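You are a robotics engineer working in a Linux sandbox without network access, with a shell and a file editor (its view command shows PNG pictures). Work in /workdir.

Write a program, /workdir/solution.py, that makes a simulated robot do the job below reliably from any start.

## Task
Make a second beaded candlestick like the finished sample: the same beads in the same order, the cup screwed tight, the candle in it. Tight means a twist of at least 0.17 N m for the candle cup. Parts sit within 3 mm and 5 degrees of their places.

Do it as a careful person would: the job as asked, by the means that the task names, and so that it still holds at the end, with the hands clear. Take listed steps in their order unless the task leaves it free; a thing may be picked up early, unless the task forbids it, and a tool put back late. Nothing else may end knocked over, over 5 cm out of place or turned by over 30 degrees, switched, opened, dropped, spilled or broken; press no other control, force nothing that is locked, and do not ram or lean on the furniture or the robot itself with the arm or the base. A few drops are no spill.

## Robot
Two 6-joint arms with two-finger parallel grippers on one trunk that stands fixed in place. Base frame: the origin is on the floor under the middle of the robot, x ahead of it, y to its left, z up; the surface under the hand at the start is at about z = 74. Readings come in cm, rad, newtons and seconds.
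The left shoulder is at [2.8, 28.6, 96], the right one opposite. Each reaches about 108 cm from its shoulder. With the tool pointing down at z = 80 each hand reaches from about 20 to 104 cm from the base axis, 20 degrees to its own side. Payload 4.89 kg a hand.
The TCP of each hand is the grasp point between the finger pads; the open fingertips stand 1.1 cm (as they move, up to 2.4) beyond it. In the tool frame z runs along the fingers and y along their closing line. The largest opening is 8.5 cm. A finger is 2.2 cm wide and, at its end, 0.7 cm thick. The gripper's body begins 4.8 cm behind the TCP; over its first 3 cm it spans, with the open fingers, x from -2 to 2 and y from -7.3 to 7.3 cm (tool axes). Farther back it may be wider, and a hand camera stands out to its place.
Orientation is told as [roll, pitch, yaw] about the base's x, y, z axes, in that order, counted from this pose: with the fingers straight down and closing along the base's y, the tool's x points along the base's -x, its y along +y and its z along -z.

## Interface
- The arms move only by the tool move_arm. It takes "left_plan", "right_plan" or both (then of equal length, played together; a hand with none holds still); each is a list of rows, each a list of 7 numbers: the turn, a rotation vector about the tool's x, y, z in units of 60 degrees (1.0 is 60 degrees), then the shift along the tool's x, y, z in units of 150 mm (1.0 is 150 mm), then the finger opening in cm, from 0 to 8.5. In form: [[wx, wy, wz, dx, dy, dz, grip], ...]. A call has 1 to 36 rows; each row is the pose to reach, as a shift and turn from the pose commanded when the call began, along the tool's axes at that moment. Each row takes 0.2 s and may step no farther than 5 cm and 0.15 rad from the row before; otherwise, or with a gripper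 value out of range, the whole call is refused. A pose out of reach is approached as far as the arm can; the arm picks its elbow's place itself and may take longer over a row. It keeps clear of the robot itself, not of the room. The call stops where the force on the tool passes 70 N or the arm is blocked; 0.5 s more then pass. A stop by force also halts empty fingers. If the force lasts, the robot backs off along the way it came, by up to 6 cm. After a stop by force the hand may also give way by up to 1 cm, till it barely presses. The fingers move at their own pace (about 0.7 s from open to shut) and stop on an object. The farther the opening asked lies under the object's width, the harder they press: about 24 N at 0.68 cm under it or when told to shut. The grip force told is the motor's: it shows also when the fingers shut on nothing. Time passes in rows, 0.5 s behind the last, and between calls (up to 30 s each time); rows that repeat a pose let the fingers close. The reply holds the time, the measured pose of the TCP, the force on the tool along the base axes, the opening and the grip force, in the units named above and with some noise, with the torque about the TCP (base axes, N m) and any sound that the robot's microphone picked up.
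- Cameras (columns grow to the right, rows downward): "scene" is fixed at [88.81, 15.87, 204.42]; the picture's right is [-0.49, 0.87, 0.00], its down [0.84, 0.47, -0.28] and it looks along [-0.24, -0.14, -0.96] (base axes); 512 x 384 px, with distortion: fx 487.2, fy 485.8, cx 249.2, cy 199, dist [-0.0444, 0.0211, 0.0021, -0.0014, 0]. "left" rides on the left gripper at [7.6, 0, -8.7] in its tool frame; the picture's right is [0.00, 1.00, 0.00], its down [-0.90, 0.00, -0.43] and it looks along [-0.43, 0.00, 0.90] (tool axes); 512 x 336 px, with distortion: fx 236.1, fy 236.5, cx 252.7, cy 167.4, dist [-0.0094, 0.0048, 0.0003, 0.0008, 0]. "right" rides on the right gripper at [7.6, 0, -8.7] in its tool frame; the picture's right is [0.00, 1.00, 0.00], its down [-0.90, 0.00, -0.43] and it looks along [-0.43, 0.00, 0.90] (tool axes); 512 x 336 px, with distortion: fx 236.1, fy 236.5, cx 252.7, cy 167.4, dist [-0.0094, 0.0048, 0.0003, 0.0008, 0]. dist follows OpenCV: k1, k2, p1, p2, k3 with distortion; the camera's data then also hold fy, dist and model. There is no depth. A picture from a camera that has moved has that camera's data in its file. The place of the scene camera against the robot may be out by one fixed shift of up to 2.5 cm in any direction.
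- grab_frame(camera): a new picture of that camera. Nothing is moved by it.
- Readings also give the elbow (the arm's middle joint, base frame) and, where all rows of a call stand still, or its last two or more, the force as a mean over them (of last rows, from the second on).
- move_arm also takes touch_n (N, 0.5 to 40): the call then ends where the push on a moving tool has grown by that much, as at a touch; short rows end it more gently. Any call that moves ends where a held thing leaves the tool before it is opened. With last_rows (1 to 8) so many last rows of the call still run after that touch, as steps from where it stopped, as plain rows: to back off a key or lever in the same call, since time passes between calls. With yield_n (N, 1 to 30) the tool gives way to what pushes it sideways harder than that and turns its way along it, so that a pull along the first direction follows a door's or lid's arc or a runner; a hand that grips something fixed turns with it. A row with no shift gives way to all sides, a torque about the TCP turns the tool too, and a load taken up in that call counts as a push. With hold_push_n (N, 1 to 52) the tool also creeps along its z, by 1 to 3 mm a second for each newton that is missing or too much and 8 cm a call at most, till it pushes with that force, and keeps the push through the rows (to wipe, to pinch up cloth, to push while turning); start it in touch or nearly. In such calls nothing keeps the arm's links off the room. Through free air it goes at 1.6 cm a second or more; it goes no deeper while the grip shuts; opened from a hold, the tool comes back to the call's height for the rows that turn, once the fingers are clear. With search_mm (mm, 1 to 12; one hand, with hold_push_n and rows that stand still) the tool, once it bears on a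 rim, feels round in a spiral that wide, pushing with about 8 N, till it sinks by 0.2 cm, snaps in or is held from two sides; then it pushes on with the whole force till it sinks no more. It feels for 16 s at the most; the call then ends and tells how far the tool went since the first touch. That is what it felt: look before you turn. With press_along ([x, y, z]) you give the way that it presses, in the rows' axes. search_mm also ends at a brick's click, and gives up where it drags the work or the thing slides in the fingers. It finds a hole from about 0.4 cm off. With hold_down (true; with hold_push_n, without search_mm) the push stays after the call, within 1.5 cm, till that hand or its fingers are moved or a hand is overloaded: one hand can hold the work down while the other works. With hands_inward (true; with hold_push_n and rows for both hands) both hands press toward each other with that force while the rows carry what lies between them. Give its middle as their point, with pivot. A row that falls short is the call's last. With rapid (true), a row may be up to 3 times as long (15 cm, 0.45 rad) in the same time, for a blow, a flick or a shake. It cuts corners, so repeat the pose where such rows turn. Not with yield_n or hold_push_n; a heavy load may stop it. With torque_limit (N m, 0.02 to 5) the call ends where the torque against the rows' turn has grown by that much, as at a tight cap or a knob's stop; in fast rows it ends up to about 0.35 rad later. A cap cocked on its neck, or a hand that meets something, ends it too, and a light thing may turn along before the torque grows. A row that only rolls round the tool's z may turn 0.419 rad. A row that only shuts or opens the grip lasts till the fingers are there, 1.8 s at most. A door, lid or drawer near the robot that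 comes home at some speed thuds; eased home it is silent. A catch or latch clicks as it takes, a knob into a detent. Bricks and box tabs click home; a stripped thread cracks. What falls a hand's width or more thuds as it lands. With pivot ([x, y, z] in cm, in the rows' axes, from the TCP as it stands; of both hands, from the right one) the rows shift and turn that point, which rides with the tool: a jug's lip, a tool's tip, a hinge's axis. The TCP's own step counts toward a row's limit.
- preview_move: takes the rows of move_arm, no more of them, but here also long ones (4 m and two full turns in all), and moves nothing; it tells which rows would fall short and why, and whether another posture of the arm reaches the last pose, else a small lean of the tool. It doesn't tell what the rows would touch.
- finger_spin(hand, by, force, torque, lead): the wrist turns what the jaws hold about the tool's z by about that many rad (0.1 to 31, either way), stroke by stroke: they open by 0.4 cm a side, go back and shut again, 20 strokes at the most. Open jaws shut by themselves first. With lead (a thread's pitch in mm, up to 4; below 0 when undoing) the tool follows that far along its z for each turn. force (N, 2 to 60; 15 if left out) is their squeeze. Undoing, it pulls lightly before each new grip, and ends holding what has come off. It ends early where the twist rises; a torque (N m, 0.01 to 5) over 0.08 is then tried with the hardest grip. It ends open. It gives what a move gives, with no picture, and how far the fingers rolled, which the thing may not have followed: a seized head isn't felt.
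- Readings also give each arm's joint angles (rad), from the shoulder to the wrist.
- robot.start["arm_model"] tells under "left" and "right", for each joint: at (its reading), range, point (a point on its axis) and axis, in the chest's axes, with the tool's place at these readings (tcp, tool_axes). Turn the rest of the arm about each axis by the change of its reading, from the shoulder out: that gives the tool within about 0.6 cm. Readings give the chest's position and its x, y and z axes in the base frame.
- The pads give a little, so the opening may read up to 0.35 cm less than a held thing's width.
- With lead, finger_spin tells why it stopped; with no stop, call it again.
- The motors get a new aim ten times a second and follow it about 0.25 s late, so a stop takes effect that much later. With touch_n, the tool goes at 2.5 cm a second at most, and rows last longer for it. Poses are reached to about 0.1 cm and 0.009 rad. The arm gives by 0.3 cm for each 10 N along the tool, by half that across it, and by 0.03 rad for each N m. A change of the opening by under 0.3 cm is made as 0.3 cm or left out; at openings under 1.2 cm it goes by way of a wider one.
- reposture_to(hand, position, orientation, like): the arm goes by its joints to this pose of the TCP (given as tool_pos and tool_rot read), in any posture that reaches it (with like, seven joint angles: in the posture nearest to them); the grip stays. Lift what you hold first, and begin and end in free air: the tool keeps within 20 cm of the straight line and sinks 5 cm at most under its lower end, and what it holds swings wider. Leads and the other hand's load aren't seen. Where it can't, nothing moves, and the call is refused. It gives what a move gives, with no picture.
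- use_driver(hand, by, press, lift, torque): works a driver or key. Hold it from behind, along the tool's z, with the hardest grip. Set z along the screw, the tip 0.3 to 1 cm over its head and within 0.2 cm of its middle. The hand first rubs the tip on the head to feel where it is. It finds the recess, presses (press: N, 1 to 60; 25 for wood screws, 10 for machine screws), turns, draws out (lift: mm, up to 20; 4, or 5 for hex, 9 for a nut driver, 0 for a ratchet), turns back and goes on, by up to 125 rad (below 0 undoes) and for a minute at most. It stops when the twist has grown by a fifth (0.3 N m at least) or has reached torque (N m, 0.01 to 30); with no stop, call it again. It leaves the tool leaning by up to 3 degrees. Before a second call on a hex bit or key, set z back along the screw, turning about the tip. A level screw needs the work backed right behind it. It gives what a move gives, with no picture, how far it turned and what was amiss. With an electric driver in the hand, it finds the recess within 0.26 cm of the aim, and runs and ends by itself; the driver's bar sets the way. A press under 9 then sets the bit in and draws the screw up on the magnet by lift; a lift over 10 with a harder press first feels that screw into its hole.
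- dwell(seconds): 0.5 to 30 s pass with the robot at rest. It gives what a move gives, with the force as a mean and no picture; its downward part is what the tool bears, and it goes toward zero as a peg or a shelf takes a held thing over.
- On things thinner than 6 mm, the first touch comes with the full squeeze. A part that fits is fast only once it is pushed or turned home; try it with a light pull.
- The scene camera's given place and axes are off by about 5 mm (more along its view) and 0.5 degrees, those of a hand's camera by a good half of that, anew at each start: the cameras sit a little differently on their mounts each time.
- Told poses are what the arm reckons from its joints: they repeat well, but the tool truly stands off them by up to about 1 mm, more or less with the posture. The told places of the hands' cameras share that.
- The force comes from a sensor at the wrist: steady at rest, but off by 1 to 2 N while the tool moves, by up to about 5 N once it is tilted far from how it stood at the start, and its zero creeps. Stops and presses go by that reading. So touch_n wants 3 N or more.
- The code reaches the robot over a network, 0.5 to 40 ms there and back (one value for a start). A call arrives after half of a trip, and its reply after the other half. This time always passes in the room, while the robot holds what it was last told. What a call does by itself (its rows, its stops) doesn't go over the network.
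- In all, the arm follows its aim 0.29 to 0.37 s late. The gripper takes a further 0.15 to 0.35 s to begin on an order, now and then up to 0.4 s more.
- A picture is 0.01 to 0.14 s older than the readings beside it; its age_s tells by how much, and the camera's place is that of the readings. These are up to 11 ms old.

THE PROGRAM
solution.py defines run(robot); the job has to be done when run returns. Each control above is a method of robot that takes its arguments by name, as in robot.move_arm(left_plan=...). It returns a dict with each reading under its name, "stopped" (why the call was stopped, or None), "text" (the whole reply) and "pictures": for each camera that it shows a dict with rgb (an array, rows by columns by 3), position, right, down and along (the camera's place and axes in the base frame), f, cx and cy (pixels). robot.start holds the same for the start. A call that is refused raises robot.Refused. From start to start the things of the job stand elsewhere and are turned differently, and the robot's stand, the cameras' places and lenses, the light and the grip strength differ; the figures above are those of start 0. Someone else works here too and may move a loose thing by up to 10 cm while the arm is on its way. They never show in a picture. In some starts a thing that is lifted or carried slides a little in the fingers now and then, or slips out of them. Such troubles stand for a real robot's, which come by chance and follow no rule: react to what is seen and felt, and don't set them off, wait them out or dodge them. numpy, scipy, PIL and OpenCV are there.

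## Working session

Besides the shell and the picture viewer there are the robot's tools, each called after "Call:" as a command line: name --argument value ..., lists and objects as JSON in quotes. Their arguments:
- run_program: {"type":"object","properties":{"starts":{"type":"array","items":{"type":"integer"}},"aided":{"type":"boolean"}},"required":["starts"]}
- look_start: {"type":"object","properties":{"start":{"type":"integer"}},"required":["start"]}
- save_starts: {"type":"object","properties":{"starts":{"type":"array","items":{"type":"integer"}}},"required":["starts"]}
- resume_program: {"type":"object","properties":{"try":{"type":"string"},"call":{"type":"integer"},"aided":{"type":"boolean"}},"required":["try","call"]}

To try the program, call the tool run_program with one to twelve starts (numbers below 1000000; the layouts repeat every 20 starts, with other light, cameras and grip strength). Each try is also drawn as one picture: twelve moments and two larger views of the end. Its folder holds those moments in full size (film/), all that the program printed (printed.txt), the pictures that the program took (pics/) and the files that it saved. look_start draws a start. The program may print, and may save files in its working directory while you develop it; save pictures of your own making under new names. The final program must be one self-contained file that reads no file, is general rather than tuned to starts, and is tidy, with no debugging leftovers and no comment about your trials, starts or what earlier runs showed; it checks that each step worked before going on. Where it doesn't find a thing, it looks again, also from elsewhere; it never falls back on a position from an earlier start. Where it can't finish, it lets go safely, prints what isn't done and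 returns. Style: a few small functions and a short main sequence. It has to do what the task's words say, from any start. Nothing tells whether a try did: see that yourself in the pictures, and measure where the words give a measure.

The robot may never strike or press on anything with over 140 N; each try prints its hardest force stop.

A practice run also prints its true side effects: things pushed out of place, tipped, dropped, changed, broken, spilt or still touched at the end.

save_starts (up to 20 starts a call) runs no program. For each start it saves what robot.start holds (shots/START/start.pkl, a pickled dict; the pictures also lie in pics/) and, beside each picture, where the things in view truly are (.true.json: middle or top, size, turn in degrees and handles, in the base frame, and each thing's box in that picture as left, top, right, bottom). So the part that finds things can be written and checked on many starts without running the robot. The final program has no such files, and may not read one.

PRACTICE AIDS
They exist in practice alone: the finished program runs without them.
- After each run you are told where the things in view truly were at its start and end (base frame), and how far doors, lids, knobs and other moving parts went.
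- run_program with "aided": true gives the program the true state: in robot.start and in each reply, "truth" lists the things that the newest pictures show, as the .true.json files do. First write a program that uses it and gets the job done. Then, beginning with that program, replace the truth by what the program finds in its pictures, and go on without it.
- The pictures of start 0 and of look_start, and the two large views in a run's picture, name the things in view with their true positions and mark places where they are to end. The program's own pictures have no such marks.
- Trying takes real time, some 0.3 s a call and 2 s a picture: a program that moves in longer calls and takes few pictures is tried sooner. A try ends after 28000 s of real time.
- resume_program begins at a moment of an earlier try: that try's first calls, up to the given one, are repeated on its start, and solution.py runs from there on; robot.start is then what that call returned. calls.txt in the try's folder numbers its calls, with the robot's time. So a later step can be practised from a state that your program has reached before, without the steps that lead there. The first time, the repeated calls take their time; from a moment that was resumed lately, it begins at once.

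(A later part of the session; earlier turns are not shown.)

Call:
run_program --starts '[541,548,545,555,543,550,552,553,556,557,559,542]' --aided true

```text
start 541: the program ran to its end; ended at 666 s after 344 calls; force stops 0; side effects: none; picture: runs/024_start541/film.png
truly, at the start (base frame, cm): bare candlestick foot middle [41.9, 37.0, 83.3], turned -71.0 degrees; black disc bead middle [45.4, 21.6, 75.2], turned 95.0 degrees; teal round bead middle [40.2, 68.2, 75.2], turned 2.0 degrees; small yellow bead middle [31.1, 44.6, 74.9], turned 156.0 degrees; white barrel bead middle [45.5, 8.1, 75.2], turned -174.0 degrees; pink disc bead middle [48.7, 68.6, 74.6], turned -95.0 degrees; purple round bead middle [32.3, 25.4, 75.2], turned 92.0 degrees; small orange bead middle [55.0, 50.2, 75.5], turned -169.0 degrees; white disc bead middle [47.6, 58.4, 75.2], turned -78.0 degrees; candle middle [53.0, 15.1, 78.9], turned 95.0 degrees; candle cup middle [52.4, 22.2, 76.4], turned 95.0 degrees; red round bead middle [45.3, 52.1, 75.8], turned 95.0 degrees; beige bead board middle [45.0, 55.7, 74.6], turned -85.0 degrees; small green bead middle [46.1, 14.4, 75.5], turned 95.0 degrees; grey bead board middle [45.7, 18.0, 75.0], turned -85.0 degrees; finished sample candlestick middle [65.3, 25.7, 88.0], turned -102.0 degrees
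truly, at the end (base frame, cm): bare candlestick foot middle [41.9, 37.0, 83.3], turned -72.0 degrees; black disc bead middle [41.9, 37.0, 77.0], turned 122.0 degrees; teal round bead middle [42.0, 37.0, 78.9], turned -45.0 degrees; small yellow bead middle [42.0, 37.0, 81.1], turned 49.0 degrees; white barrel bead middle [41.9, 36.9, 83.4], turned -173.0 degrees; pink disc bead middle [42.0, 37.0, 85.3], turned -129.0 degrees; purple round bead middle [41.9, 37.0, 87.2], turned 138.0 degrees; white disc bead middle [41.9, 37.0, 91.0], turned -102.0 degrees; candle middle [41.9, 37.0, 97.5], turned 118.0 degrees; candle cup middle [41.9, 37.0, 93.5], turned 123.0 degrees; beige bead board middle [45.0, 55.7, 74.6], turned -85.0 degrees; red round bead middle [45.3, 52.1, 75.8], turned 95.0 degrees; crank handle middle [56.5, 87.9, 75.9], turned -90.0 degrees
Trying again: the yellow small bead has slid in the fingers.
The candlestick is finished.

start 548: the program ran to its end; ended at 552 s after 268 calls; force stops 0; side effects: none; picture: runs/024_start548/film.png
truly, at the start (base frame, cm): bare candlestick foot middle [47.4, 36.1, 83.3], turned -84.0 degrees; black disc bead middle [42.0, 22.3, 75.2], turned 120.0 degrees; teal round bead middle [35.5, 59.7, 75.8], turned 37.0 degrees; small yellow bead middle [31.7, 67.1, 74.9], turned -55.0 degrees; white barrel bead middle [59.7, 17.7, 75.3], turned -124.0 degrees; pink disc bead middle [47.0, 59.6, 75.2], turned -157.0 degrees; purple round bead middle [37.0, 21.1, 75.8], turned 90.0 degrees; small orange bead middle [33.6, 51.1, 75.5], turned 0.0 degrees; white disc bead middle [46.7, 69.1, 74.6], turned -102.0 degrees; candle middle [51.0, 13.9, 78.9], turned 90.0 degrees; candle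 cup middle [53.8, 23.5, 76.4], turned 166.0 degrees; small green bead middle [44.0, 13.9, 75.5], turned 90.0 degrees; grey bead board middle [44.0, 17.5, 75.0], turned -90.0 degrees; red round bead middle [44.3, 53.3, 75.8], turned 92.0 degrees; beige bead board middle [44.2, 56.9, 74.6], turned -88.0 degrees; finished sample candlestick middle [69.5, 29.5, 88.0], turned -101.0 degrees
truly, at the end (base frame, cm): bare candlestick foot middle [47.4, 36.1, 83.3], turned -85.0 degrees; black disc bead middle [47.4, 36.1, 77.0], turned 145.0 degrees; teal round bead middle [47.4, 36.2, 78.9], turned 9.0 degrees; small yellow bead middle [47.5, 36.1, 81.1], turned -120.0 degrees; white barrel bead middle [47.4, 36.1, 83.4], turned -120.0 degrees; pink disc bead middle [47.4, 36.1, 85.3], turned -180.0 degrees; purple round bead middle [47.4, 36.1, 87.2], turned 105.0 degrees; small orange bead middle [47.4, 36.1, 89.4], turned -67.0 degrees; white disc bead middle [47.4, 36.1, 91.0], turned -148.0 degrees; candle middle [47.4, 36.1, 97.5], turned 112.0 degrees; candle cup middle [47.4, 36.1, 93.5], turned 176.0 degrees; beige bead board middle [44.2, 56.9, 74.6], turned -88.0 degrees; red round bead middle [44.3, 53.3, 75.8], turned 92.0 degrees
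The candlestick is finished.

start 545: the program ran to its end; ended at 674 s after 335 calls; force stops 0; side effects: none; picture: runs/024_start545/film.png
truly, at the start (base frame, cm): bare candlestick foot middle [63.3, 6.3, 83.3], turned -174.0 degrees; black disc bead middle [49.3, -3.8, 75.2], turned 44.0 degrees; teal round bead middle [67.9, 26.9, 75.8], turned 66.0 degrees; small yellow bead middle [65.1, 22.1, 75.5], turned -123.0 degrees; white barrel bead middle [54.8, -15.6, 75.3], turned -59.0 degrees; pink disc bead middle [87.1, 15.1, 75.0], turned 89.0 degrees; purple round bead middle [48.1, 1.7, 75.8], turned 33.0 degrees; small orange bead middle [74.7, 12.4, 75.5], turned 55.0 degrees; white disc bead middle [76.1, 35.6, 74.6], turned -144.0 degrees; candle middle [49.0, -13.8, 78.9], turned 44.0 degrees; candle cup middle [57.5, -7.0, 76.4], turned 35.0 degrees; finished sample candlestick middle [73.0, -18.1, 88.0], turned -133.0 degrees; small green bead middle [44.1, -8.8, 75.5], turned 44.0 degrees; grey bead board middle [46.7, -6.3, 75.0], turned -136.0 degrees; red round bead middle [72.8, 17.6, 75.8], turned 45.0 degrees; beige bead board middle [75.3, 20.1, 74.6], turned -135.0 degrees
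truly, at the end (base frame, cm): bare candlestick foot middle [63.3, 6.3, 83.3], turned -174.0 degrees; black disc bead middle [63.3, 6.3, 77.0], turned 20.0 degrees; teal round bead middle [63.3, 6.3, 78.9], turned 16.0 degrees; small yellow bead middle [63.3, 6.4, 81.1], turned -164.0 degrees; white barrel bead middle [63.3, 6.4, 83.4], turned 9.0 degrees; pink disc bead middle [63.4, 6.3, 85.3], turned 113.0 degrees; purple round bead middle [63.4, 6.3, 87.2], turned 37.0 degrees; small orange bead middle [63.4, 6.3, 89.4], turned 33.0 degrees; white disc bead middle [63.3, 6.3, 91.0], turned -172.0 degrees; candle middle [63.3, 6.3, 97.5], turned 51.0 degrees; candle cup middle [63.3, 6.3, 93.5], turned 48.0 degrees
The candlestick is finished.

start 555: the program ran to its end; ended at 731 s after 356 calls; force stops 0; side effects: none; picture: runs/024_start555/film.png
truly, at the start (base frame, cm): bare candlestick foot middle [63.0, -8.8, 83.3], turned 93.0 degrees; black disc bead middle [54.1, -23.9, 75.2], turned 41.0 degrees; teal round bead middle [91.5, 6.5, 75.2], turned 12.0 degrees; small yellow bead middle [64.8, 1.7, 75.1], turned -151.0 degrees; white barrel bead middle [35.8, -26.2, 75.3], turned -137.0 degrees; pink disc bead middle [79.8, 18.0, 74.6], turned 0.0 degrees; purple round bead middle [51.9, -17.0, 75.8], turned -147.0 degrees; small orange bead middle [81.2, -5.0, 75.5], turned 45.0 degrees; white disc bead middle [84.3, 8.7, 75.0], turned -137.0 degrees; candle middle [53.2, -33.9, 78.9], turned 41.0 degrees; candle cup middle [61.5, -28.5, 76.4], turned 166.0 degrees; small green bead middle [48.6, -28.6, 75.5], turned 41.0 degrees; grey bead board middle [51.4, -26.2, 75.0], turned -139.0 degrees; finished sample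 candlestick middle [77.9, -34.1, 88.0], turned -142.0 degrees; red round bead middle [76.3, -0.1, 75.8], turned 45.0 degrees; beige bead board middle [78.8, 2.5, 74.6], turned -135.0 degrees
truly, at the end (base frame, cm): bare candlestick foot middle [63.0, -8.8, 83.3], turned 93.0 degrees; black disc bead middle [62.9, -8.8, 77.0], turned 68.0 degrees; teal round bead middle [62.9, -8.7, 78.9], turned 6.0 degrees; small yellow bead middle [63.1, -8.8, 81.1], turned -137.0 degrees; white barrel bead middle [63.0, -8.8, 83.4], turned -172.0 degrees; pink disc bead middle [62.9, -8.8, 85.3], turned -19.0 degrees; purple round bead middle [63.0, -8.8, 87.2], turned -127.0 degrees; small orange bead middle [63.0, -8.7, 89.4], turned 29.0 degrees; white disc bead middle [63.0, -8.8, 91.0], turned 170.0 degrees; candle middle [63.0, -8.8, 97.5], turned 41.0 degrees; candle cup middle [63.0, -8.8, 93.5], turned -179.0 degrees
The candlestick is finished.

start 543: the program ran to its end; ended at 713 s after 350 calls; force stops 0; side effects: none; picture: runs/024_start543/film.png
truly, at the start (base frame, cm): bare candlestick foot middle [67.2, -1.1, 83.3], turned -68.0 degrees; black disc bead middle [53.7, -9.2, 75.2], turned 45.0 degrees; teal round bead middle [94.1, 18.2, 75.2], turned -2.0 degrees; small yellow bead middle [71.3, 19.0, 75.5], turned 45.0 degrees; white barrel bead middle [43.6, -6.2, 75.9], turned 11.0 degrees; pink disc bead middle [81.8, 30.0, 74.6], turned 166.0 degrees; purple round bead middle [51.6, -3.0, 75.8], turned 169.0 degrees; small orange bead middle [85.8, 5.0, 75.1], turned 126.0 degrees; white disc bead middle [89.3, 22.4, 74.6], turned -29.0 degrees; candle middle [53.6, -19.3, 78.9], turned 45.0 degrees; candle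 cup middle [59.6, -15.0, 76.4], turned 22.0 degrees; small green bead middle [48.6, -14.3, 75.5], turned 45.0 degrees; grey bead board middle [51.1, -11.8, 75.0], turned -135.0 degrees; finished sample candlestick middle [76.3, -19.9, 88.0], turned -101.0 degrees; red round bead middle [76.3, 14.1, 75.8], turned 45.0 degrees
truly, at the end (base frame, cm): bare candlestick foot middle [67.2, -1.2, 83.3], turned -69.0 degrees; black disc bead middle [67.2, -1.1, 77.0], turned 45.0 degrees; teal round bead middle [67.1, -1.1, 78.9], turned -64.0 degrees; small yellow bead middle [67.2, -1.1, 81.1], turned 40.0 degrees; white barrel bead middle [67.2, -1.1, 83.4], turned 54.0 degrees; pink disc bead middle [67.1, -1.1, 85.3], turned 149.0 degrees; purple round bead middle [67.1, -1.2, 87.2], turned -164.0 degrees; small orange bead middle [67.2, -1.1, 89.4], turned 53.0 degrees; white disc bead middle [67.1, -1.1, 91.0], turned -58.0 degrees; candle middle [67.2, -1.2, 97.5], turned 60.0 degrees; candle cup middle [67.2, -1.2, 93.5], turned -23.0 degrees
Trying again: the white barrel bead has slid in the fingers.
The candlestick is finished.

start 550: the program ran to its end; ended at 677 s after 344 calls; force stops 0; side effects: none; picture: runs/024_start550/film.png
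truly, at the start (base frame, cm): bare candlestick foot middle [68.3, 11.4, 83.3], turned 6.0 degrees; black disc bead middle [56.6, 1.5, 75.2], turned 45.0 degrees; teal round bead middle [102.5, 21.0, 75.4], turned 38.0 degrees; small yellow bead middle [79.3, 12.1, 75.1], turned 92.0 degrees; white barrel bead middle [47.6, -11.0, 75.3], turned -1.0 degrees; pink disc bead middle [92.5, 30.6, 74.6], turned 163.0 degrees; purple round bead middle [54.5, 8.0, 75.8], turned -174.0 degrees; small orange bead middle [66.3, 30.0, 74.9], turned 168.0 degrees; white disc bead middle [84.1, 35.4, 75.2], turned 108.0 degrees; candle middle [56.5, -8.6, 78.9], turned 45.0 degrees; candle cup middle [64.3, -6.2, 76.4], turned 173.0 degrees; finished sample candlestick middle [75.6, -13.9, 88.0], turned -162.0 degrees; small green bead middle [51.5, -3.6, 75.5], turned 45.0 degrees; grey bead board middle [54.1, -1.1, 75.0], turned -135.0 degrees; red round bead middle [80.4, 24.6, 75.8], turned 41.0 degrees; beige bead board middle [83.1, 27.0, 74.6], turned -139.0 degrees
truly, at the end (base frame, cm): bare candlestick foot middle [68.3, 11.4, 83.3], turned 6.0 degrees; black disc bead middle [68.2, 11.5, 77.0], turned 27.0 degrees; teal round bead middle [68.3, 11.5, 78.9], turned -81.0 degrees; small yellow bead middle [68.2, 11.4, 81.1], turned 94.0 degrees; white barrel bead middle [68.2, 11.4, 83.4], turned -24.0 degrees; pink disc bead middle [68.3, 11.4, 85.3], turned 126.0 degrees; purple round bead middle [68.3, 11.4, 87.2], turned -161.0 degrees; small orange bead middle [68.3, 11.4, 89.4], turned 153.0 degrees; white disc bead middle [68.2, 11.4, 91.0], turned 107.0 degrees; candle middle [68.2, 11.4, 97.5], turned 44.0 degrees; candle cup middle [68.3, 11.4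, 93.5], turned 150.0 degrees
Trying again: the teal round bead is not where it was seen.
The candlestick is finished.

start 552: the program ran to its end; ended at 709 s after 343 calls; force stops 0; side effects: none; picture: runs/024_start552/film.png
truly, at the start (base frame, cm): bare candlestick foot middle [73.4, -0.5, 83.3], turned -97.0 degrees; black disc bead middle [60.5, -8.5, 75.2], turned 46.0 degrees; teal round bead middle [87.9, 16.7, 75.8], turned 53.0 degrees; small yellow bead middle [74.1, 18.2, 75.5], turned 132.0 degrees; white barrel bead middle [53.2, -9.4, 75.9], turned 131.0 degrees; pink disc bead middle [99.9, 19.1, 74.6], turned 32.0 degrees; purple round bead middle [54.6, -2.4, 75.8], turned -41.0 degrees; small orange bead middle [88.3, 9.1, 75.5], turned 45.0 degrees; white disc bead middle [87.1, 27.8, 75.0], turned 84.0 degrees; candle middle [60.6, -18.6, 78.9], turned 46.0 degrees; candle cup middle [65.6, -13.4, 76.4], turned 46.0 degrees; finished sample candlestick middle [76.1, -22.8, 88.0], turned -147.0 degrees; small green bead middle [55.5, -13.7, 75.5], turned 46.0 degrees; grey bead board middle [58.0, -11.1, 75.0], turned -134.0 degrees; red round bead middle [83.4, 14.1, 75.8], turned 45.0 degrees; beige bead board middle [85.9, 16.6, 74.6], turned -135.0 degrees
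truly, at the end (base frame, cm): bare candlestick foot middle [73.4, -0.5, 83.3], turned -97.0 degrees; black disc bead middle [73.5, -0.4, 77.0], turned 51.0 degrees; teal round bead middle [73.5, -0.5, 78.9], turned 25.0 degrees; small yellow bead middle [73.4, -0.4, 81.1], turned 139.0 degrees; white barrel bead middle [73.4, -0.4, 83.4], turned 119.0 degrees; pink disc bead middle [73.4, -0.5, 85.3], turned -50.0 degrees; purple round bead middle [73.4, -0.5, 87.2], turned -57.0 degrees; small orange bead middle [73.4, -0.5, 89.4], turned 15.0 degrees; white disc bead middle [73.4, -0.5, 91.0], turned 23.0 degrees; candle middle [73.5, -0.5, 97.5], turned 38.0 degrees; candle cup middle [73.4, -0.5, 93.5], turned 35.0 degrees
Trying again: the purple round bead has slid in the fingers.
The candlestick is finished.

start 553: the program ran to its end; ended at 786 s after 359 calls; force stops 0; side effects: none; picture: runs/024_start553/film.png
truly, at the start (base frame, cm): bare candlestick foot middle [60.5, 1.0, 83.3], turned 16.0 degrees; black disc bead middle [50.1, -10.8, 75.2], turned 46.0 degrees; teal round bead middle [89.4, 13.6, 75.2], turned 83.0 degrees; small yellow bead middle [76.4, -0.4, 74.9], turned 140.0 degrees; white barrel bead middle [46.5, -26.2, 75.2], turned 136.0 degrees; pink disc bead middle [78.2, 17.9, 75.2], turned -34.0 degrees; purple round bead middle [45.1, -5.9, 75.8], turned 46.0 degrees; small orange bead middle [77.7, 5.6, 75.5], turned 45.0 degrees; white disc bead middle [68.9, 20.7, 75.2], turned 9.0 degrees; candle middle [50.2, -20.8, 78.9], turned 46.0 degrees; candle cup middle [62.9, -19.0, 75.8], turned 53.0 degrees; finished sample candlestick middle [70.2, -26.1, 88.0], turned -110.0 degrees; red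 round bead middle [72.8, 10.5, 75.8], turned 45.0 degrees; beige bead board middle [75.3, 13.1, 74.6], turned -135.0 degrees; small green bead middle [45.1, -16.0, 75.5], turned 46.0 degrees; grey bead board middle [47.6, -13.4, 75.0], turned -134.0 degrees
truly, at the end (base frame, cm): bare candlestick foot middle [60.5, 1.0, 83.3], turned 16.0 degrees; black disc bead middle [60.5, 1.1, 77.0], turned 71.0 degrees; teal round bead middle [60.5, 1.0, 78.9], turned 40.0 degrees; small yellow bead middle [60.4, 1.0, 81.1], turned 162.0 degrees; white barrel bead middle [60.4, 1.0, 83.4], turned 156.0 degrees; pink disc bead middle [60.4, 1.0, 85.3], turned -31.0 degrees; purple round bead middle [60.5, 1.1, 87.2], turned 32.0 degrees; small orange bead middle [60.5, 1.0, 89.4], turned 45.0 degrees; white disc bead middle [60.5, 1.0, 91.0], turned -30.0 degrees; candle middle [60.5, 1.0, 97.5], turned 46.0 degrees; candle cup middle [60.5, 1.0, 93.5], turned -12.0 degrees
Trying again: the yellow small bead is not where it was seen.
The candlestick is finished.

start 556: the program ran to its end; ended at 715 s after 341 calls; force stops 0; side effects: none; picture: runs/024_start556/film.png
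truly, at the start (base frame, cm): bare candlestick foot middle [75.9, -1.2, 83.3], turned -90.0 degrees; black disc bead middle [60.3, -8.7, 75.2], turned 45.0 degrees; teal round bead middle [92.8, 9.5, 75.8], turned -27.0 degrees; small yellow bead middle [80.2, 11.8, 75.5], turned 76.0 degrees; white barrel bead middle [50.9, -10.7, 75.9], turned -22.0 degrees; pink disc bead middle [88.7, 29.4, 74.6], turned -164.0 degrees; purple round bead middle [56.9, -4.3, 75.8], turned -70.0 degrees; small orange bead middle [90.9, 4.8, 75.5], turned 46.0 degrees; white disc bead middle [82.5, 18.0, 75.2], turned -95.0 degrees; candle middle [60.1, -18.7, 78.9], turned 45.0 degrees; candle cup middle [70.3, -13.4, 76.4], turned 169.0 degrees; small green bead middle [55.2, -13.8, 75.5], turned 45.0 degrees; grey bead board middle [57.7, -11.2, 75.0], turned -135.0 degrees; finished sample candlestick middle [78.3, -22.5, 88.0], turned -105.0 degrees; red round bead middle [85.8, 9.6, 75.8], turned 46.0 degrees; beige bead board middle [88.3, 12.2, 74.6], turned -134.0 degrees
truly, at the end (base frame, cm): bare candlestick foot middle [75.8, -1.2, 83.3], turned -90.0 degrees; black disc bead middle [75.8, -1.2, 77.0], turned 75.0 degrees; teal round bead middle [75.9, -1.2, 78.9], turned -130.0 degrees; small yellow bead middle [75.8, -1.2, 81.1], turned 34.0 degrees; white barrel bead middle [75.9, -1.3, 83.4], turned 17.0 degrees; pink disc bead middle [75.8, -1.2, 85.3], turned 130.0 degrees; purple round bead middle [75.8, -1.2, 87.2], turned -95.0 degrees; small orange bead middle [75.8, -1.2, 89.4], turned 33.0 degrees; white disc bead middle [75.8, -1.2, 91.0], turned -144.0 degrees; candle middle [75.8, -1.2, 97.5], turned 23.0 degrees; candle cup middle [75.8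, -1.2, 93.5], turned 131.0 degrees
Trying again: the yellow small bead is not where it was seen.
Trying again: the orange small bead is not where it was seen.
Trying again: the orange small bead is not where it was seen.
The candlestick is finished.

start 557: the program ran to its end; ended at 1055 s after 549 calls; force stops 0; side effects: none; picture: runs/024_start557/film.png
truly, at the start (base frame, cm): bare candlestick foot middle [79.2, 2.9, 83.3], turned -115.0 degrees; black disc bead middle [65.5, -2.1, 75.2], turned 19.0 degrees; teal round bead middle [102.6, 22.7, 75.2], turned 20.0 degrees; small yellow bead middle [76.8, 21.8, 75.1], turned 27.0 degrees; white barrel bead middle [49.9, -14.1, 75.3], turned -143.0 degrees; pink disc bead middle [90.2, 33.8, 74.6], turned 40.0 degrees; purple round bead middle [59.3, 2.3, 75.8], turned 76.0 degrees; small orange bead middle [93.9, 8.4, 75.5], turned 37.0 degrees; white disc bead middle [90.9, 20.6, 75.2], turned 137.0 degrees; candle middle [63.6, -15.6, 78.9], turned 45.0 degrees; candle cup middle [75.3, -5.8, 75.8], turned -52.0 degrees; small green bead middle [58.6, -10.7, 75.5], turned 45.0 degrees; finished sample candlestick middle [78.9, -21.5, 88.0], turned -165.0 degrees; grey bead board middle [61.2, -8.1, 75.0], turned -135.0 degrees; red round bead middle [87.8, 14.4, 75.8], turned 44.0 degrees
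truly, at the end (base frame, cm): bare candlestick foot middle [79.2, 2.9, 83.3], turned -116.0 degrees; black disc bead middle [79.2, 2.9, 77.0], turned -31.0 degrees; teal round bead middle [79.2, 2.9, 78.9], turned 53.0 degrees; pink disc bead middle [79.2, 2.9, 85.3], turned -27.0 degrees; purple round bead middle [79.2, 2.9, 87.2], turned 42.0 degrees; white disc bead middle [79.2, 2.9, 91.0], turned 112.0 degrees; candle middle [79.2, 2.9, 97.5], turned -179.0 degrees; candle cup middle [79.2, 2.9, 93.5], turned -9.0 degrees
Trying again: the teal round bead is not where it was seen.
Trying again: the teal round bead is not where it was seen.
Trying again: the yellow small bead is not where it was seen.
Trying again: the orange small bead did not go on.
Trying again: the orange small bead is not where it was seen.
Trying again: the cup has slid in the fingers.
The candlestick is finished.

start 559: the program ran to its end; ended at 672 s after 335 calls; force stops 0; side effects: none; picture: runs/024_start559/film.png
truly, at the start (base frame, cm): bare candlestick foot middle [59.3, -8.8, 83.3], turned -41.0 degrees; black disc bead middle [54.6, -17.9, 75.0], turned -159.0 degrees; teal round bead middle [90.6, 7.2, 75.2], turned 144.0 degrees; small yellow bead middle [72.4, -7.5, 74.9], turned 52.0 degrees; white barrel bead middle [37.4, -30.0, 75.3], turned -147.0 degrees; pink disc bead middle [80.2, 11.0, 75.2], turned -50.0 degrees; purple round bead middle [40.8, -10.0, 75.2], turned 146.0 degrees; small orange bead middle [77.3, -1.3, 75.5], turned 44.0 degrees; white disc bead middle [68.7, 11.0, 75.2], turned 136.0 degrees; candle middle [50.5, -31.3, 78.9], turned 43.0 degrees; candle cup middle [60.0, -25.6, 76.4], turned -169.0 degrees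; finished sample candlestick middle [67.3, -35.4, 88.0], turned -152.0 degrees; small green bead middle [45.8, -26.2, 75.5], turned 43.0 degrees; grey bead board middle [48.4, -23.7, 75.0], turned -137.0 degrees; red round bead middle [72.5, 3.7, 75.8], turned 44.0 degrees; beige bead board middle [75.1, 6.2, 74.6], turned -136.0 degrees
truly, at the end (base frame, cm): bare candlestick foot middle [59.3, -8.8, 83.3], turned -41.0 degrees; black disc bead middle [59.2, -8.8, 77.0], turned 163.0 degrees; teal round bead middle [59.2, -8.8, 78.9], turned 82.0 degrees; small yellow bead middle [59.2, -8.7, 81.1], turned 52.0 degrees; white barrel bead middle [59.3, -8.8, 83.4], turned -150.0 degrees; pink disc bead middle [59.3, -8.8, 85.3], turned -84.0 degrees; purple round bead middle [59.3, -8.8, 87.2], turned 145.0 degrees; small orange bead middle [59.3, -8.7, 89.4], turned 42.0 degrees; white disc bead middle [59.3, -8.8, 91.0], turned 101.0 degrees; candle middle [59.2, -8.8, 97.5], turned 52.0 degrees; candle cup middle [59.3, -8.8, 93.5], turned 168.0 degrees
Trying again: the white barrel bead has slid in the fingers.
The candlestick is finished.

start 542: the program ran to its end; ended at 704 s after 333 calls; force stops 0; side effects: none; picture: runs/024_start542/film.png
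truly, at the start (base frame, cm): bare candlestick foot middle [64.5, -1.2, 83.3], turned 148.0 degrees; black disc bead middle [56.8, -14.3, 75.0], turned -117.0 degrees; teal round bead middle [86.7, 4.2, 75.8], turned 76.0 degrees; small yellow bead middle [67.7, 12.3, 75.5], turned 26.0 degrees; white barrel bead middle [41.7, -14.0, 75.9], turned -43.0 degrees; pink disc bead middle [82.3, 14.7, 75.2], turned -121.0 degrees; purple round bead middle [48.6, -7.3, 75.8], turned -119.0 degrees; small orange bead middle [85.6, -2.9, 74.9], turned -130.0 degrees; white disc bead middle [94.3, 11.0, 74.6], turned 135.0 degrees; candle middle [51.7, -27.0, 78.9], turned 39.0 degrees; candle cup middle [65.1, -19.6, 75.8], turned 121.0 degrees; finished sample candlestick middle [75.8, -29.5, 88.0], turned -136.0 degrees; small green bead middle [47.3, -21.6, 75.5], turned 39.0 degrees; grey bead board middle [50.1, -19.3, 75.0], turned -141.0 degrees; red round bead middle [75.7, 7.4, 75.8], turned 40.0 degrees; beige bead board middle [78.4, 9.8, 74.6], turned -140.0 degrees
truly, at the end (base frame, cm): bare candlestick foot middle [64.5, -1.3, 83.3], turned 148.0 degrees; black disc bead middle [64.5, -1.3, 77.0], turned -135.0 degrees; teal round bead middle [64.5, -1.2, 78.9], turned 10.0 degrees; small yellow bead middle [64.4, -1.3, 81.1], turned 20.0 degrees; white barrel bead middle [64.5, -1.3, 83.4], turned 15.0 degrees; pink disc bead middle [64.5, -1.2, 85.3], turned -127.0 degrees; purple round bead middle [64.5, -1.3, 87.2], turned -124.0 degrees; small orange bead middle [64.5, -1.2, 89.4], turned -161.0 degrees; white disc bead middle [64.4, -1.3, 91.0], turned 67.0 degrees; candle middle [64.4, -1.3, 97.5], turned 61.0 degrees; candle cup middle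 [64.5, -1.3, 93.5], turned 139.0 degrees
The candlestick is finished.
```

```bash
cd /workdir; grep -v "check_hold\|best_grasp\|shown_at\|let_go\|^$" runs/024_start557/notes.txt | cut -c1-215 | sed -n '8,140p'
```

```text
  90.5 c43 p18 pick_up ('black disc bead [65.5, -1.96, 75.21] tilt 0.4 err [0.0, 0.14, -4.09] true tilt 1', 'offset', [-0.0, 0.07, 1.83], 'stem', [0.0, -0.0, -1.0], 3.71)
  95.5 c47 p20 aim ('black disc bead [80.82, 2.05, 96.22] tilt 4.1 err [0.02, 0.25, -0.08] true tilt 2', 'foot [79.2, 3.2, 74.0] tilt 0.0 err [0.0, 0.3] true tilt 0', 'offset', [0.03, 0.02, 1.72], 'stem', [0.07, -0.
 103.2 c51 p20 feel ([79.18, 3.2, 94.85], 1.25, [-0.1, -0.2, -0.1])
 107.4 c53 p20    heard thud
 112.2 c56 p21 shows_on_stick ('black disc bead', True)
 112.2 c56 p21 add black disc bead DONE
 120.0 c60 p23 locate ('left', 'teal round bead [102.66, 22.66, 75.45] tilt 1.7 err [0.06, -0.04, 0.25] true tilt 0', np.float64(1.17), 0.91)
 124.0 c62 p24 measure ('teal round bead [102.71, 22.67, 75.25] tilt 47.8 err [0.11, -0.03, 0.05] true tilt 0', [0.76, 0.27])
 124.0 c62 p24 pick_up FAILED the teal round bead is not where it was seen
 131.8 c66 p26 locate ('left', 'teal round bead [102.66, 22.65, 75.47] tilt 1.9 err [0.06, -0.05, 0.27] true tilt 0', np.float64(1.17), 0.91)
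 136.1 c68 p27 measure ('teal round bead [102.7, 22.66, 75.27] tilt 47.5 err [0.1, -0.04, 0.07] true tilt 0', [0.77, 0.27])
 136.1 c68 p27 pick_up FAILED the teal round bead is not where it was seen
 145.7 c72 p29 locate ('left', 'teal round bead [102.81, 22.85, 75.44] tilt 2.4 err [0.21, 0.15, 0.24] true tilt 0', np.float64(1.16), 0.96)
 150.3 c74 p30 measure ('teal round bead [102.83, 22.78, 75.12] tilt 1.1 err [0.23, 0.08, -0.08] true tilt 0', [0.72, 0.8])
 158.5 c79 p31 pick_up ('teal round bead [102.79, 22.86, 75.2] tilt 0.1 err [0.19, 0.16, -4.0] true tilt 1', 'offset', [0.08, 0.05, 1.66], 'stem', [-0.39, 0.0, -0.92], 2.83)
 169.4 c84 p31 set_down [66.63, 9.35, 80.86]
 183.3 c89 p33 locate ('right', 'teal round bead [68.73, 8.81, 75.45] tilt 2.0 err [0.03, 0.11, 0.25] true tilt 0', np.float64(1.16), 0.95)
 185.6 c91 p34 measure ('teal round bead [68.73, 8.81, 75.3] tilt 1.6 err [0.03, 0.11, 0.1] true tilt 0', [0.84, 0.87])
 193.4 c96 p35 pick_up ('teal round bead [68.82, 8.72, 75.19] tilt 0.1 err [0.02, 0.02, -4.11] true tilt 1', 'offset', [-0.13, 0.09, 1.6], 'stem', [-0.0, 0.0, -1.0], 2.87)
 198.6 c100 p37 aim ('teal round bead [80.4, 1.83, 96.73] tilt 0.7 err [-0.0, 0.03, -0.07] true tilt 1', 'foot [79.14, 3.05, 74.0] tilt 0.0 err [-0.06, 0.15] true tilt 0', 'offset', [-0.1, 0.05, 1.58], 'stem', [-0.0
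 206.1 c104 p37 feel ([79.08, 3.14, 95.3], 1.3, [0.0, -0.4, 0.4])
 217.1 c109 p38 shows_on_stick ('teal round bead', True)
 217.1 c109 p38 add teal round bead DONE
 229.9 c114 p40 locate ('left', 'yellow small bead [76.75, 21.88, 75.15] tilt 75.6 err [-0.05, 0.08, 0.05] true tilt 81', np.float64(1.15), 0.95)
 233.4 c116 p41 measure ('yellow small bead [76.76, 21.89, 75.11] tilt 78.8 err [-0.04, 0.09, 0.01] true tilt 81', [0.81, 0.35])
 233.4 c116 p41 pick_up FAILED the yellow small bead is not where it was seen
 242.6 c120 p43 locate ('left', 'yellow small bead [76.87, 21.74, 75.2] tilt 75.8 err [0.07, -0.06, 0.1] true tilt 81', np.float64(1.16), 0.97)
 246.2 c122 p44 measure ('yellow small bead [76.9, 21.73, 75.56] tilt 78.7 err [0.1, -0.07, 0.46] true tilt 81', [0.72, 0.7])
 254.2 c127 p45 pick_up ('yellow small bead [76.9, 21.65, 75.55] tilt 78.7 err [0.2, -0.15, -3.65] true tilt 81', 'offset', [0.04, 0.03, 1.66], 'stem', [-0.55, 0.03, -0.83], 2.24)
 265.6 c132 p45 set_down [68.86, 15.17, 80.23]
 282.1 c138 p47 locate ('right', 'yellow small bead [71.08, 17.74, 75.13] tilt 2.9 err [-0.02, 0.14, 0.23] true tilt 0', np.float64(1.18), 0.95)
 284.3 c140 p48 measure ('yellow small bead [71.07, 17.73, 75.0] tilt 2.8 err [-0.03, 0.13, 0.1] true tilt 0', [0.88, 0.87])
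 292.0 c145 p49 pick_up ('yellow small bead [71.04, 17.77, 74.9] tilt 0.1 err [-0.06, 0.07, -4.1] true tilt 0', 'offset', [-0.0, 0.03, 1.68], 'stem', [-0.0, -0.0, -1.0], 2.27)
 296.6 c149 p51 aim ('yellow small bead [77.8, 2.78, 96.49] tilt 0.5 err [0.0, 0.08, -0.01] true tilt 0', 'foot [79.23, 3.0, 74.0] tilt 0.0 err [0.03, 0.1] true tilt 0', 'offset', [0.02, 0.03, 1.63], 'stem', [-0.01,
 304.1 c153 p51 feel ([79.23, 3.04, 95.05], 1.27, [-0.2, 0.1, 0.1])
 315.1 c158 p52 shows_on_stick ('yellow small bead', True)
 315.1 c158 p52 add yellow small bead DONE
 322.0 c162 p54 locate ('right', 'white barrel bead [50.02, -14.1, 75.38] tilt 2.3 err [0.12, -0.0, 0.08] true tilt 180', np.float64(1.0), 0.94)
 324.3 c164 p55 measure ('white barrel bead [50.02, -14.1, 75.28] tilt 2.0 err [0.12, 0.0, -0.02] true tilt 180', [0.93, 0.86])
 332.4 c169 p56 pick_up ('white barrel bead [50.06, -14.12, 75.27] tilt 0.1 err [0.16, 0.08, -4.03] true tilt 180', 'offset', [-0.05, -0.07, 1.58], 'stem', [-0.0, 0.0, -1.0], 2.27)
 338.2 c173 p58 aim ('white barrel bead [80.73, 2.41, 96.66] tilt 0.4 err [0.03, 0.01, -0.04] true tilt 180', 'foot [79.15, 3.03, 74.0] tilt 0.0 err [-0.05, 0.13] true tilt 0', 'offset', [-0.07, 0.01, 1.6], 'stem', 
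 345.7 c177 p58 feel ([79.11, 3.07, 95.39], 1.34, [-0.4, 0.2, -0.1])
 356.1 c182 p59 shows_on_stick ('white barrel bead', True)
 356.1 c182 p59 add white barrel bead DONE
 369.1 c187 p61 locate ('left', 'pink disc bead [90.1, 33.9, 74.62] tilt 1.7 err [-0.1, 0.1, 0.02] true tilt 0', np.float64(1.2), 0.94)
 371.7 c189 p62 measure ('pink disc bead [90.1, 33.92, 74.58] tilt 1.6 err [-0.1, 0.12, -0.02] true tilt 0', [0.88, 0.57])
 379.5 c194 p63 pick_up ('pink disc bead [90.07, 33.91, 74.67] tilt 0.5 err [-0.13, 0.21, -4.03] true tilt 2', 'offset', [0.02, 0.05, 1.72], 'stem', [0.01, 0.0, -1.0], 3.71)
 385.3 c198 p65 aim ('pink disc bead [80.95, 2.16, 96.18] tilt 2.5 err [0.05, 0.26, -0.02] true tilt 2', 'foot [79.14, 3.17, 74.0] tilt 0.0 err [-0.06, 0.27] true tilt 0', 'offset', [0.04, 0.06, 1.74], 'stem', [0.04
 392.9 c202 p65 feel ([79.11, 3.13, 94.87], 1.29, [0.3, 0.1, -0.1])
 401.6 c207 p66 shows_on_stick ('pink disc bead', True)
 401.6 c207 p66 add pink disc bead DONE
 407.9 c211 p68 locate ('left', 'purple round bead [59.25, 2.39, 75.69] tilt 1.6 err [-0.05, 0.19, -0.11] true tilt 0', np.float64(1.22), 0.83)
 410.3 c213 p69 measure ('purple round bead [59.26, 2.41, 75.78] tilt 2.0 err [-0.04, 0.21, -0.02] true tilt 0', [0.71, 0.75])
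 418.3 c218 p70 pick_up ('purple round bead [59.32, 2.47, 75.79] tilt 0.1 err [0.02, 0.17, -4.11] true tilt 0', 'offset', [-0.0, 0.08, 1.56], 'stem', [0.0, -0.0, -1.0], 2.83)
 423.2 c222 p72 aim ('purple round bead [80.48, 1.68, 96.78] tilt 0.3 err [0.08, 0.28, -0.02] true tilt 0', 'foot [79.36, 3.19, 74.0] tilt 0.0 err [0.16, 0.29] true tilt 0', 'offset', [0.02, 0.06, 1.54], 'stem', [-0
 431.0 c226 p72 feel ([79.3, 3.16, 95.26], 1.3, [0.0, -0.5, 0.1])
 440.2 c231 p73 shows_on_stick ('purple round bead', True)
 440.2 c231 p73 add purple round bead DONE
 448.7 c235 p75 locate ('left', 'orange small bead [94.05, 8.39, 75.57] tilt 1.9 err [0.15, -0.01, 0.07] true tilt 0', np.float64(1.04), 0.91)
 451.0 c237 p76 measure ('orange small bead [94.06, 8.38, 75.6] tilt 1.9 err [0.16, -0.02, 0.1] true tilt 0', [0.91, 0.88])
 458.9 c242 p77 pick_up ('orange small bead [93.98, 8.38, 75.49] tilt 0.1 err [0.08, -0.02, -4.01] true tilt 0', 'offset', [-0.07, 0.08, 1.86], 'stem', [0.13, 0.0, -0.99], 2.24)
 468.9 c247 p77 set_down [91.88, 35.14, 80.87]
 474.9 c251 p79 locate ('left', 'orange small bead [91.98, 34.45, 75.02] tilt 2.0 err [-0.02, 0.05, 0.12] true tilt 0', np.float64(0.98), 0.91)
 477.3 c253 p80 measure ('orange small bead [91.97, 34.47, 74.94] tilt 3.4 err [-0.03, 0.07, 0.04] true tilt 0', [0.85, 0.62])
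 485.2 c258 p81 pick_up ('orange small bead [91.96, 34.48, 74.9] tilt 0.1 err [-0.04, 0.08, -4.1] true tilt 0', 'offset', [0.0, 0.05, 1.65], 'stem', [0.0, 0.01, -1.0], 2.27)
 490.9 c262 p83 aim ('orange small bead [79.66, 4.61, 96.5] tilt 3.7 err [-0.04, 0.01, -0.0] true tilt 14', 'foot [79.21, 2.95, 74.0] tilt 0.0 err [0.01, 0.05] true tilt 0', 'offset', [0.01, 0.06, 1.56], 'stem', [-0
 496.9 c266 p83 feel ([79.25, 2.96, 94.98], -0.11, [-0.7, 0.9, 0.3])
 501.3 c270 p83 feel ([79.39, 2.96, 94.98], -0.22, [-0.1, 0.0, 0.8])
 505.9 c274 p83 feel ([79.32, 3.09, 94.98], -0.18, [-0.1, 0.1, 0.4])
 510.6 c278 p83 feel ([79.18, 3.09, 94.98], -0.0, [-0.6, -0.1, -0.2])
 515.2 c282 p83 feel ([79.11, 2.96, 94.98], -0.11, [-0.7, 0.5, -0.1])
 519.5 c286 p83 feel ([79.18, 2.84, 94.98], -0.19, [-0.1, 0.4, -0.1])
 524.0 c290 p83 feel ([79.32, 2.84, 94.98], -0.18, [0.3, 0.1, 0.7])
 528.6 c294 p83 feel ([79.26, 3.06, 94.98], -0.11, [-0.8, 0.2, -0.1])
 533.3 c298 p83 feel ([79.23, 3.12, 94.98], -0.09, [-0.1, -0.1, -0.2])
 538.0 c302 p83 feel ([79.16, 3.12, 94.98], 0.07, [-0.8, 0.5, -0.4])
 542.8 c306 p83 feel ([79.12, 3.06, 94.98], -0.07, [-0.7, 0.4, 0.0])
 547.1 c310 p83 feel ([79.16, 2.99, 94.98], -0.11, [-0.7, 0.3, 0.1])
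 551.5 c314 p83 feel ([79.23, 2.99, 94.98], -0.15, [-0.6, 0.2, 0.5])
 556.0 c318 p83 feel ([79.43, 3.1, 94.98], -0.15, [-0.3, -0.1, 0.4])
 560.3 c322 p83 feel ([79.38, 3.25, 94.98], -0.13, [0.0, -0.2, 0.2])
 564.9 c326 p83 feel ([79.25, 3.34, 94.98], -0.07, [-0.3, -0.2, 1.3])
 569.9 c330 p83 feel ([79.09, 3.34, 94.98], 0.1, [-0.1, -0.8, 0.3])
 574.9 c334 p83 feel ([78.96, 3.25, 94.98], 0.24, [1.1, -1.5, -0.1])
 580.0 c338 p83 feel ([78.91, 3.1, 94.98], 0.2, [0.6, 0.1, -0.8])
 584.8 c342 p83 feel ([78.96, 2.94, 94.98], 0.14, [1.2, 2.1, -0.3])
 589.6 c346 p83 feel ([79.09, 2.85, 94.98], -0.12, [-0.5, 0.1, 0.5])
 593.9 c350 p83 feel ([79.25, 2.85, 94.98], -0.16, [-0.1, 0.2, 0.1])
 598.3 c354 p83 feel ([79.38, 2.94, 94.98], -0.18, [0.1, 0.1, 0.9])
 603.1 c358 p83 feel ([79.05, 3.18, 94.98], 0.17, [-0.4, -0.6, -0.4])
 608.1 c362 p83 feel ([79.0, 3.27, 94.98], 0.08, [-0.3, -0.8, 0.0])
 613.0 c366 p83 feel ([78.9, 3.27, 94.98], 0.14, [-0.3, -0.8, 0.5])
 617.8 c370 p83 feel ([78.85, 3.18, 94.98], 0.1, [-0.2, 0.0, 0.4])
 622.9 c374 p83 feel ([78.9, 3.1, 94.98], 0.26, [0.5, 0.0, -0.6])
 628.8 c378 p83 feel ([79.0, 3.1, 94.98], 0.9, [1.4, -1.0, 0.2])
 640.7 c384 p83 set_down [91.95, 34.51, 80.76]
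 647.0 c388 p85 locate ('left', 'orange small bead [92.24, 34.26, 75.03] tilt 2.3 err [0.04, -0.04, 0.13] true tilt 0', np.float64(0.95), 0.91)
 649.6 c390 p86 measure ('orange small bead [92.22, 34.27, 74.92] tilt 3.3 err [0.02, -0.03, 0.02] true tilt 0', [0.86, 0.28])
 649.6 c390 p86 pick_up FAILED the orange small bead is not where it was seen
 661.7 c395 p88 locate ('left', 'orange small bead [92.34, 34.45, 74.97] tilt 1.9 err [0.14, 0.15, 0.07] true tilt 0', np.float64(0.94), 0.97)
 665.1 c397 p89 measure ('orange small bead [92.3, 34.44, 74.81] tilt 2.2 err [0.1, 0.14, -0.09] true tilt 0', [0.83, 0.79])
 673.0 c402 p90 pick_up ('orange small bead [92.4, 34.49, 74.88] tilt 0.2 err [0.1, 0.19, -4.02] true tilt 0', 'offset', [0.02, 0.04, 1.72], 'stem', [0.0, 0.0, -1.0], 2.24)
 679.2 c406 p92 aim ('orange small bead [79.99, 1.37, 96.45] tilt 0.8 err [0.09, 0.17, -0.05] true tilt 0', 'foot [79.35, 3.18, 74.0] tilt 0.0 err [0.15, 0.28] true tilt 0', 'offset', [0.03, 0.05, 1.69], 'stem', [0.
 687.0 c410 p92 feel ([79.3, 3.16, 95.11], 1.32, [0.1, -0.5, -0.3])
 695.5 c415 p93 shows_on_stick ('orange small bead', True)
 695.5 c415 p93 add orange small bead DONE
 701.9 c419 p95 locate ('left', 'white disc bead [90.94, 20.67, 75.29] tilt 0.5 err [0.04, 0.07, 0.09] true tilt 0', np.float64(1.1), 0.95)
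 704.9 c421 p96 measure ('white disc bead [90.95, 20.67, 75.24] tilt 1.3 err [0.05, 0.07, 0.04] true tilt 0', [0.92, 0.6])
 713.5 c426 p97 pick_up ('white disc bead [90.9, 20.6, 75.29] tilt 0.4 err [-0.0, -0.0, -4.01] true tilt 1', 'offset', [0.07, 0.08, 1.74], 'stem', [0.0, -0.0, -1.0], 3.74)
 718.3 c430 p99 aim ('white disc bead [78.78, 4.71, 96.15] tilt 0.9 err [-0.02, 0.01, 0.05] true tilt 1', 'foot [79.24, 2.91, 74.0] tilt 0.0 err [0.04, 0.01] true tilt 0', 'offset', [0.08, 0.06, 1.75], 'stem', [0.01
 726.1 c434 p99 feel ([79.33, 2.97, 94.88], 1.28, [0.2, 0.1, -0.2])
 734.5 c439 p100 shows_on_stick ('white disc bead', True)
 734.5 c439 p100 add white disc bead DONE
 740.7 c443 p102 locate ('left', 'cup [75.31, -5.58, 75.61] tilt 101.1 err [0.01, 0.22, -0.19] true tilt 102', np.float64(1.45), 0.56)
 745.5 c445 p103 measure ('cup [75.34, -5.61, 75.62] tilt 101.8 err [0.04, 0.19, -0.18] true tilt 102', [0.52, 0.45])
 754.8 c450 p104 pick_up ('cup [75.03, -5.86, 75.96] tilt 101.2 err [-0.17, 0.04, -3.74] true tilt 98', 'offset', [1.39, 0.07, 1.14], 'stem', [-0.95, -0.04, 0.32], 2.87)
 766.5 c455 p104 set_down [68.7, 4.65, 82.31]
 772.9 c459 p106 locate ('left', 'cup [68.89, 4.27, 75.82] tilt 102.2 err [0.09, -0.13, 0.02] true tilt 102', np.float64(1.27), 0.6)
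 777.7 c461 p107 measure ('cup [68.93, 4.28, 76.13] tilt 99.9 err [0.13, -0.12, 0.33] true tilt 102', [0.52, 0.52])
 786.9 c466 p108 pick_up ('cup [68.91, 4.21, 76.13] tilt 100.1 err [0.11, -0.09, -3.57] true tilt 101', 'offset', [0.97, 0.1, 2.54], 'stem', [-0.74, -0.02, -0.67], 2.87)
 799.5 c471 p108 set_down [59.78, 6.33, 81.53]
 806.3 c475 p110 locate ('left', 'cup [62.99, 10.23, 75.88] tilt 1.8 err [-0.11, 0.03, 0.08] true tilt 0', np.float64(1.77), 0.75)
 809.3 c477 p111 measure ('cup [62.98, 10.24, 75.81] tilt 2.3 err [-0.12, 0.04, 0.01] true tilt 0', [0.71, 0.65])
 818.7 c482 p112 pick_up ('cup [62.94, 10.28, 75.81] tilt 1.0 err [-0.06, 0.08, -3.99] true tilt 0', 'offset', [0.02, 0.1, 2.35], 'stem', [0.01, 0.0, -1.0], 2.87)
 824.9 c486 p114 aim FAILED the cup has slid in the fingers
 835.5 c491 p114 set_down [72.78, 19.7, 83.39]
 849.9 c497 p116 locate ('right', 'cup [72.75, 19.68, 75.87] tilt 1.7 err [0.05, 0.08, 0.07] true tilt 0', np.float64(1.73), 0.77)
 854.1 c499 p117 measure ('cup [72.75, 19.68, 75.8] tilt 1.3 err [0.05, 0.08, 0.0] true tilt 0', [0.75, 0.84])
 863.7 c504 p118 pick_up ('cup [72.68, 19.67, 75.82] tilt 0.3 err [0.08, 0.07, -3.88] true tilt 0', 'offset', [0.09, -0.09, 2.35], 'stem', [0.0, 0.0, -1.0], 2.87)
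 868.5 c508 p120 aim ('cup [77.64, 3.13, 97.48] tilt 1.2 err [0.04, 0.03, 0.18] true tilt 0', 'foot [79.22, 3.03, 74.0] tilt 0.0 err [0.02, 0.13] true tilt 0', 'offset', [0.17, -0.03, 2.19], 'stem', [0.02, 0.01, -1.
 874.5 c512 p120 feel ([78.71, 2.7, 96.52], -0.23, [-0.4, 0.4, 0.6])
 879.4 c516 p120 feel ([79.1, 3.09, 96.52], 0.28, [-0.6, 0.3, -0.2])
 947.6 c517 p120    spin [] [79.12, 3.06, 95.91]
```

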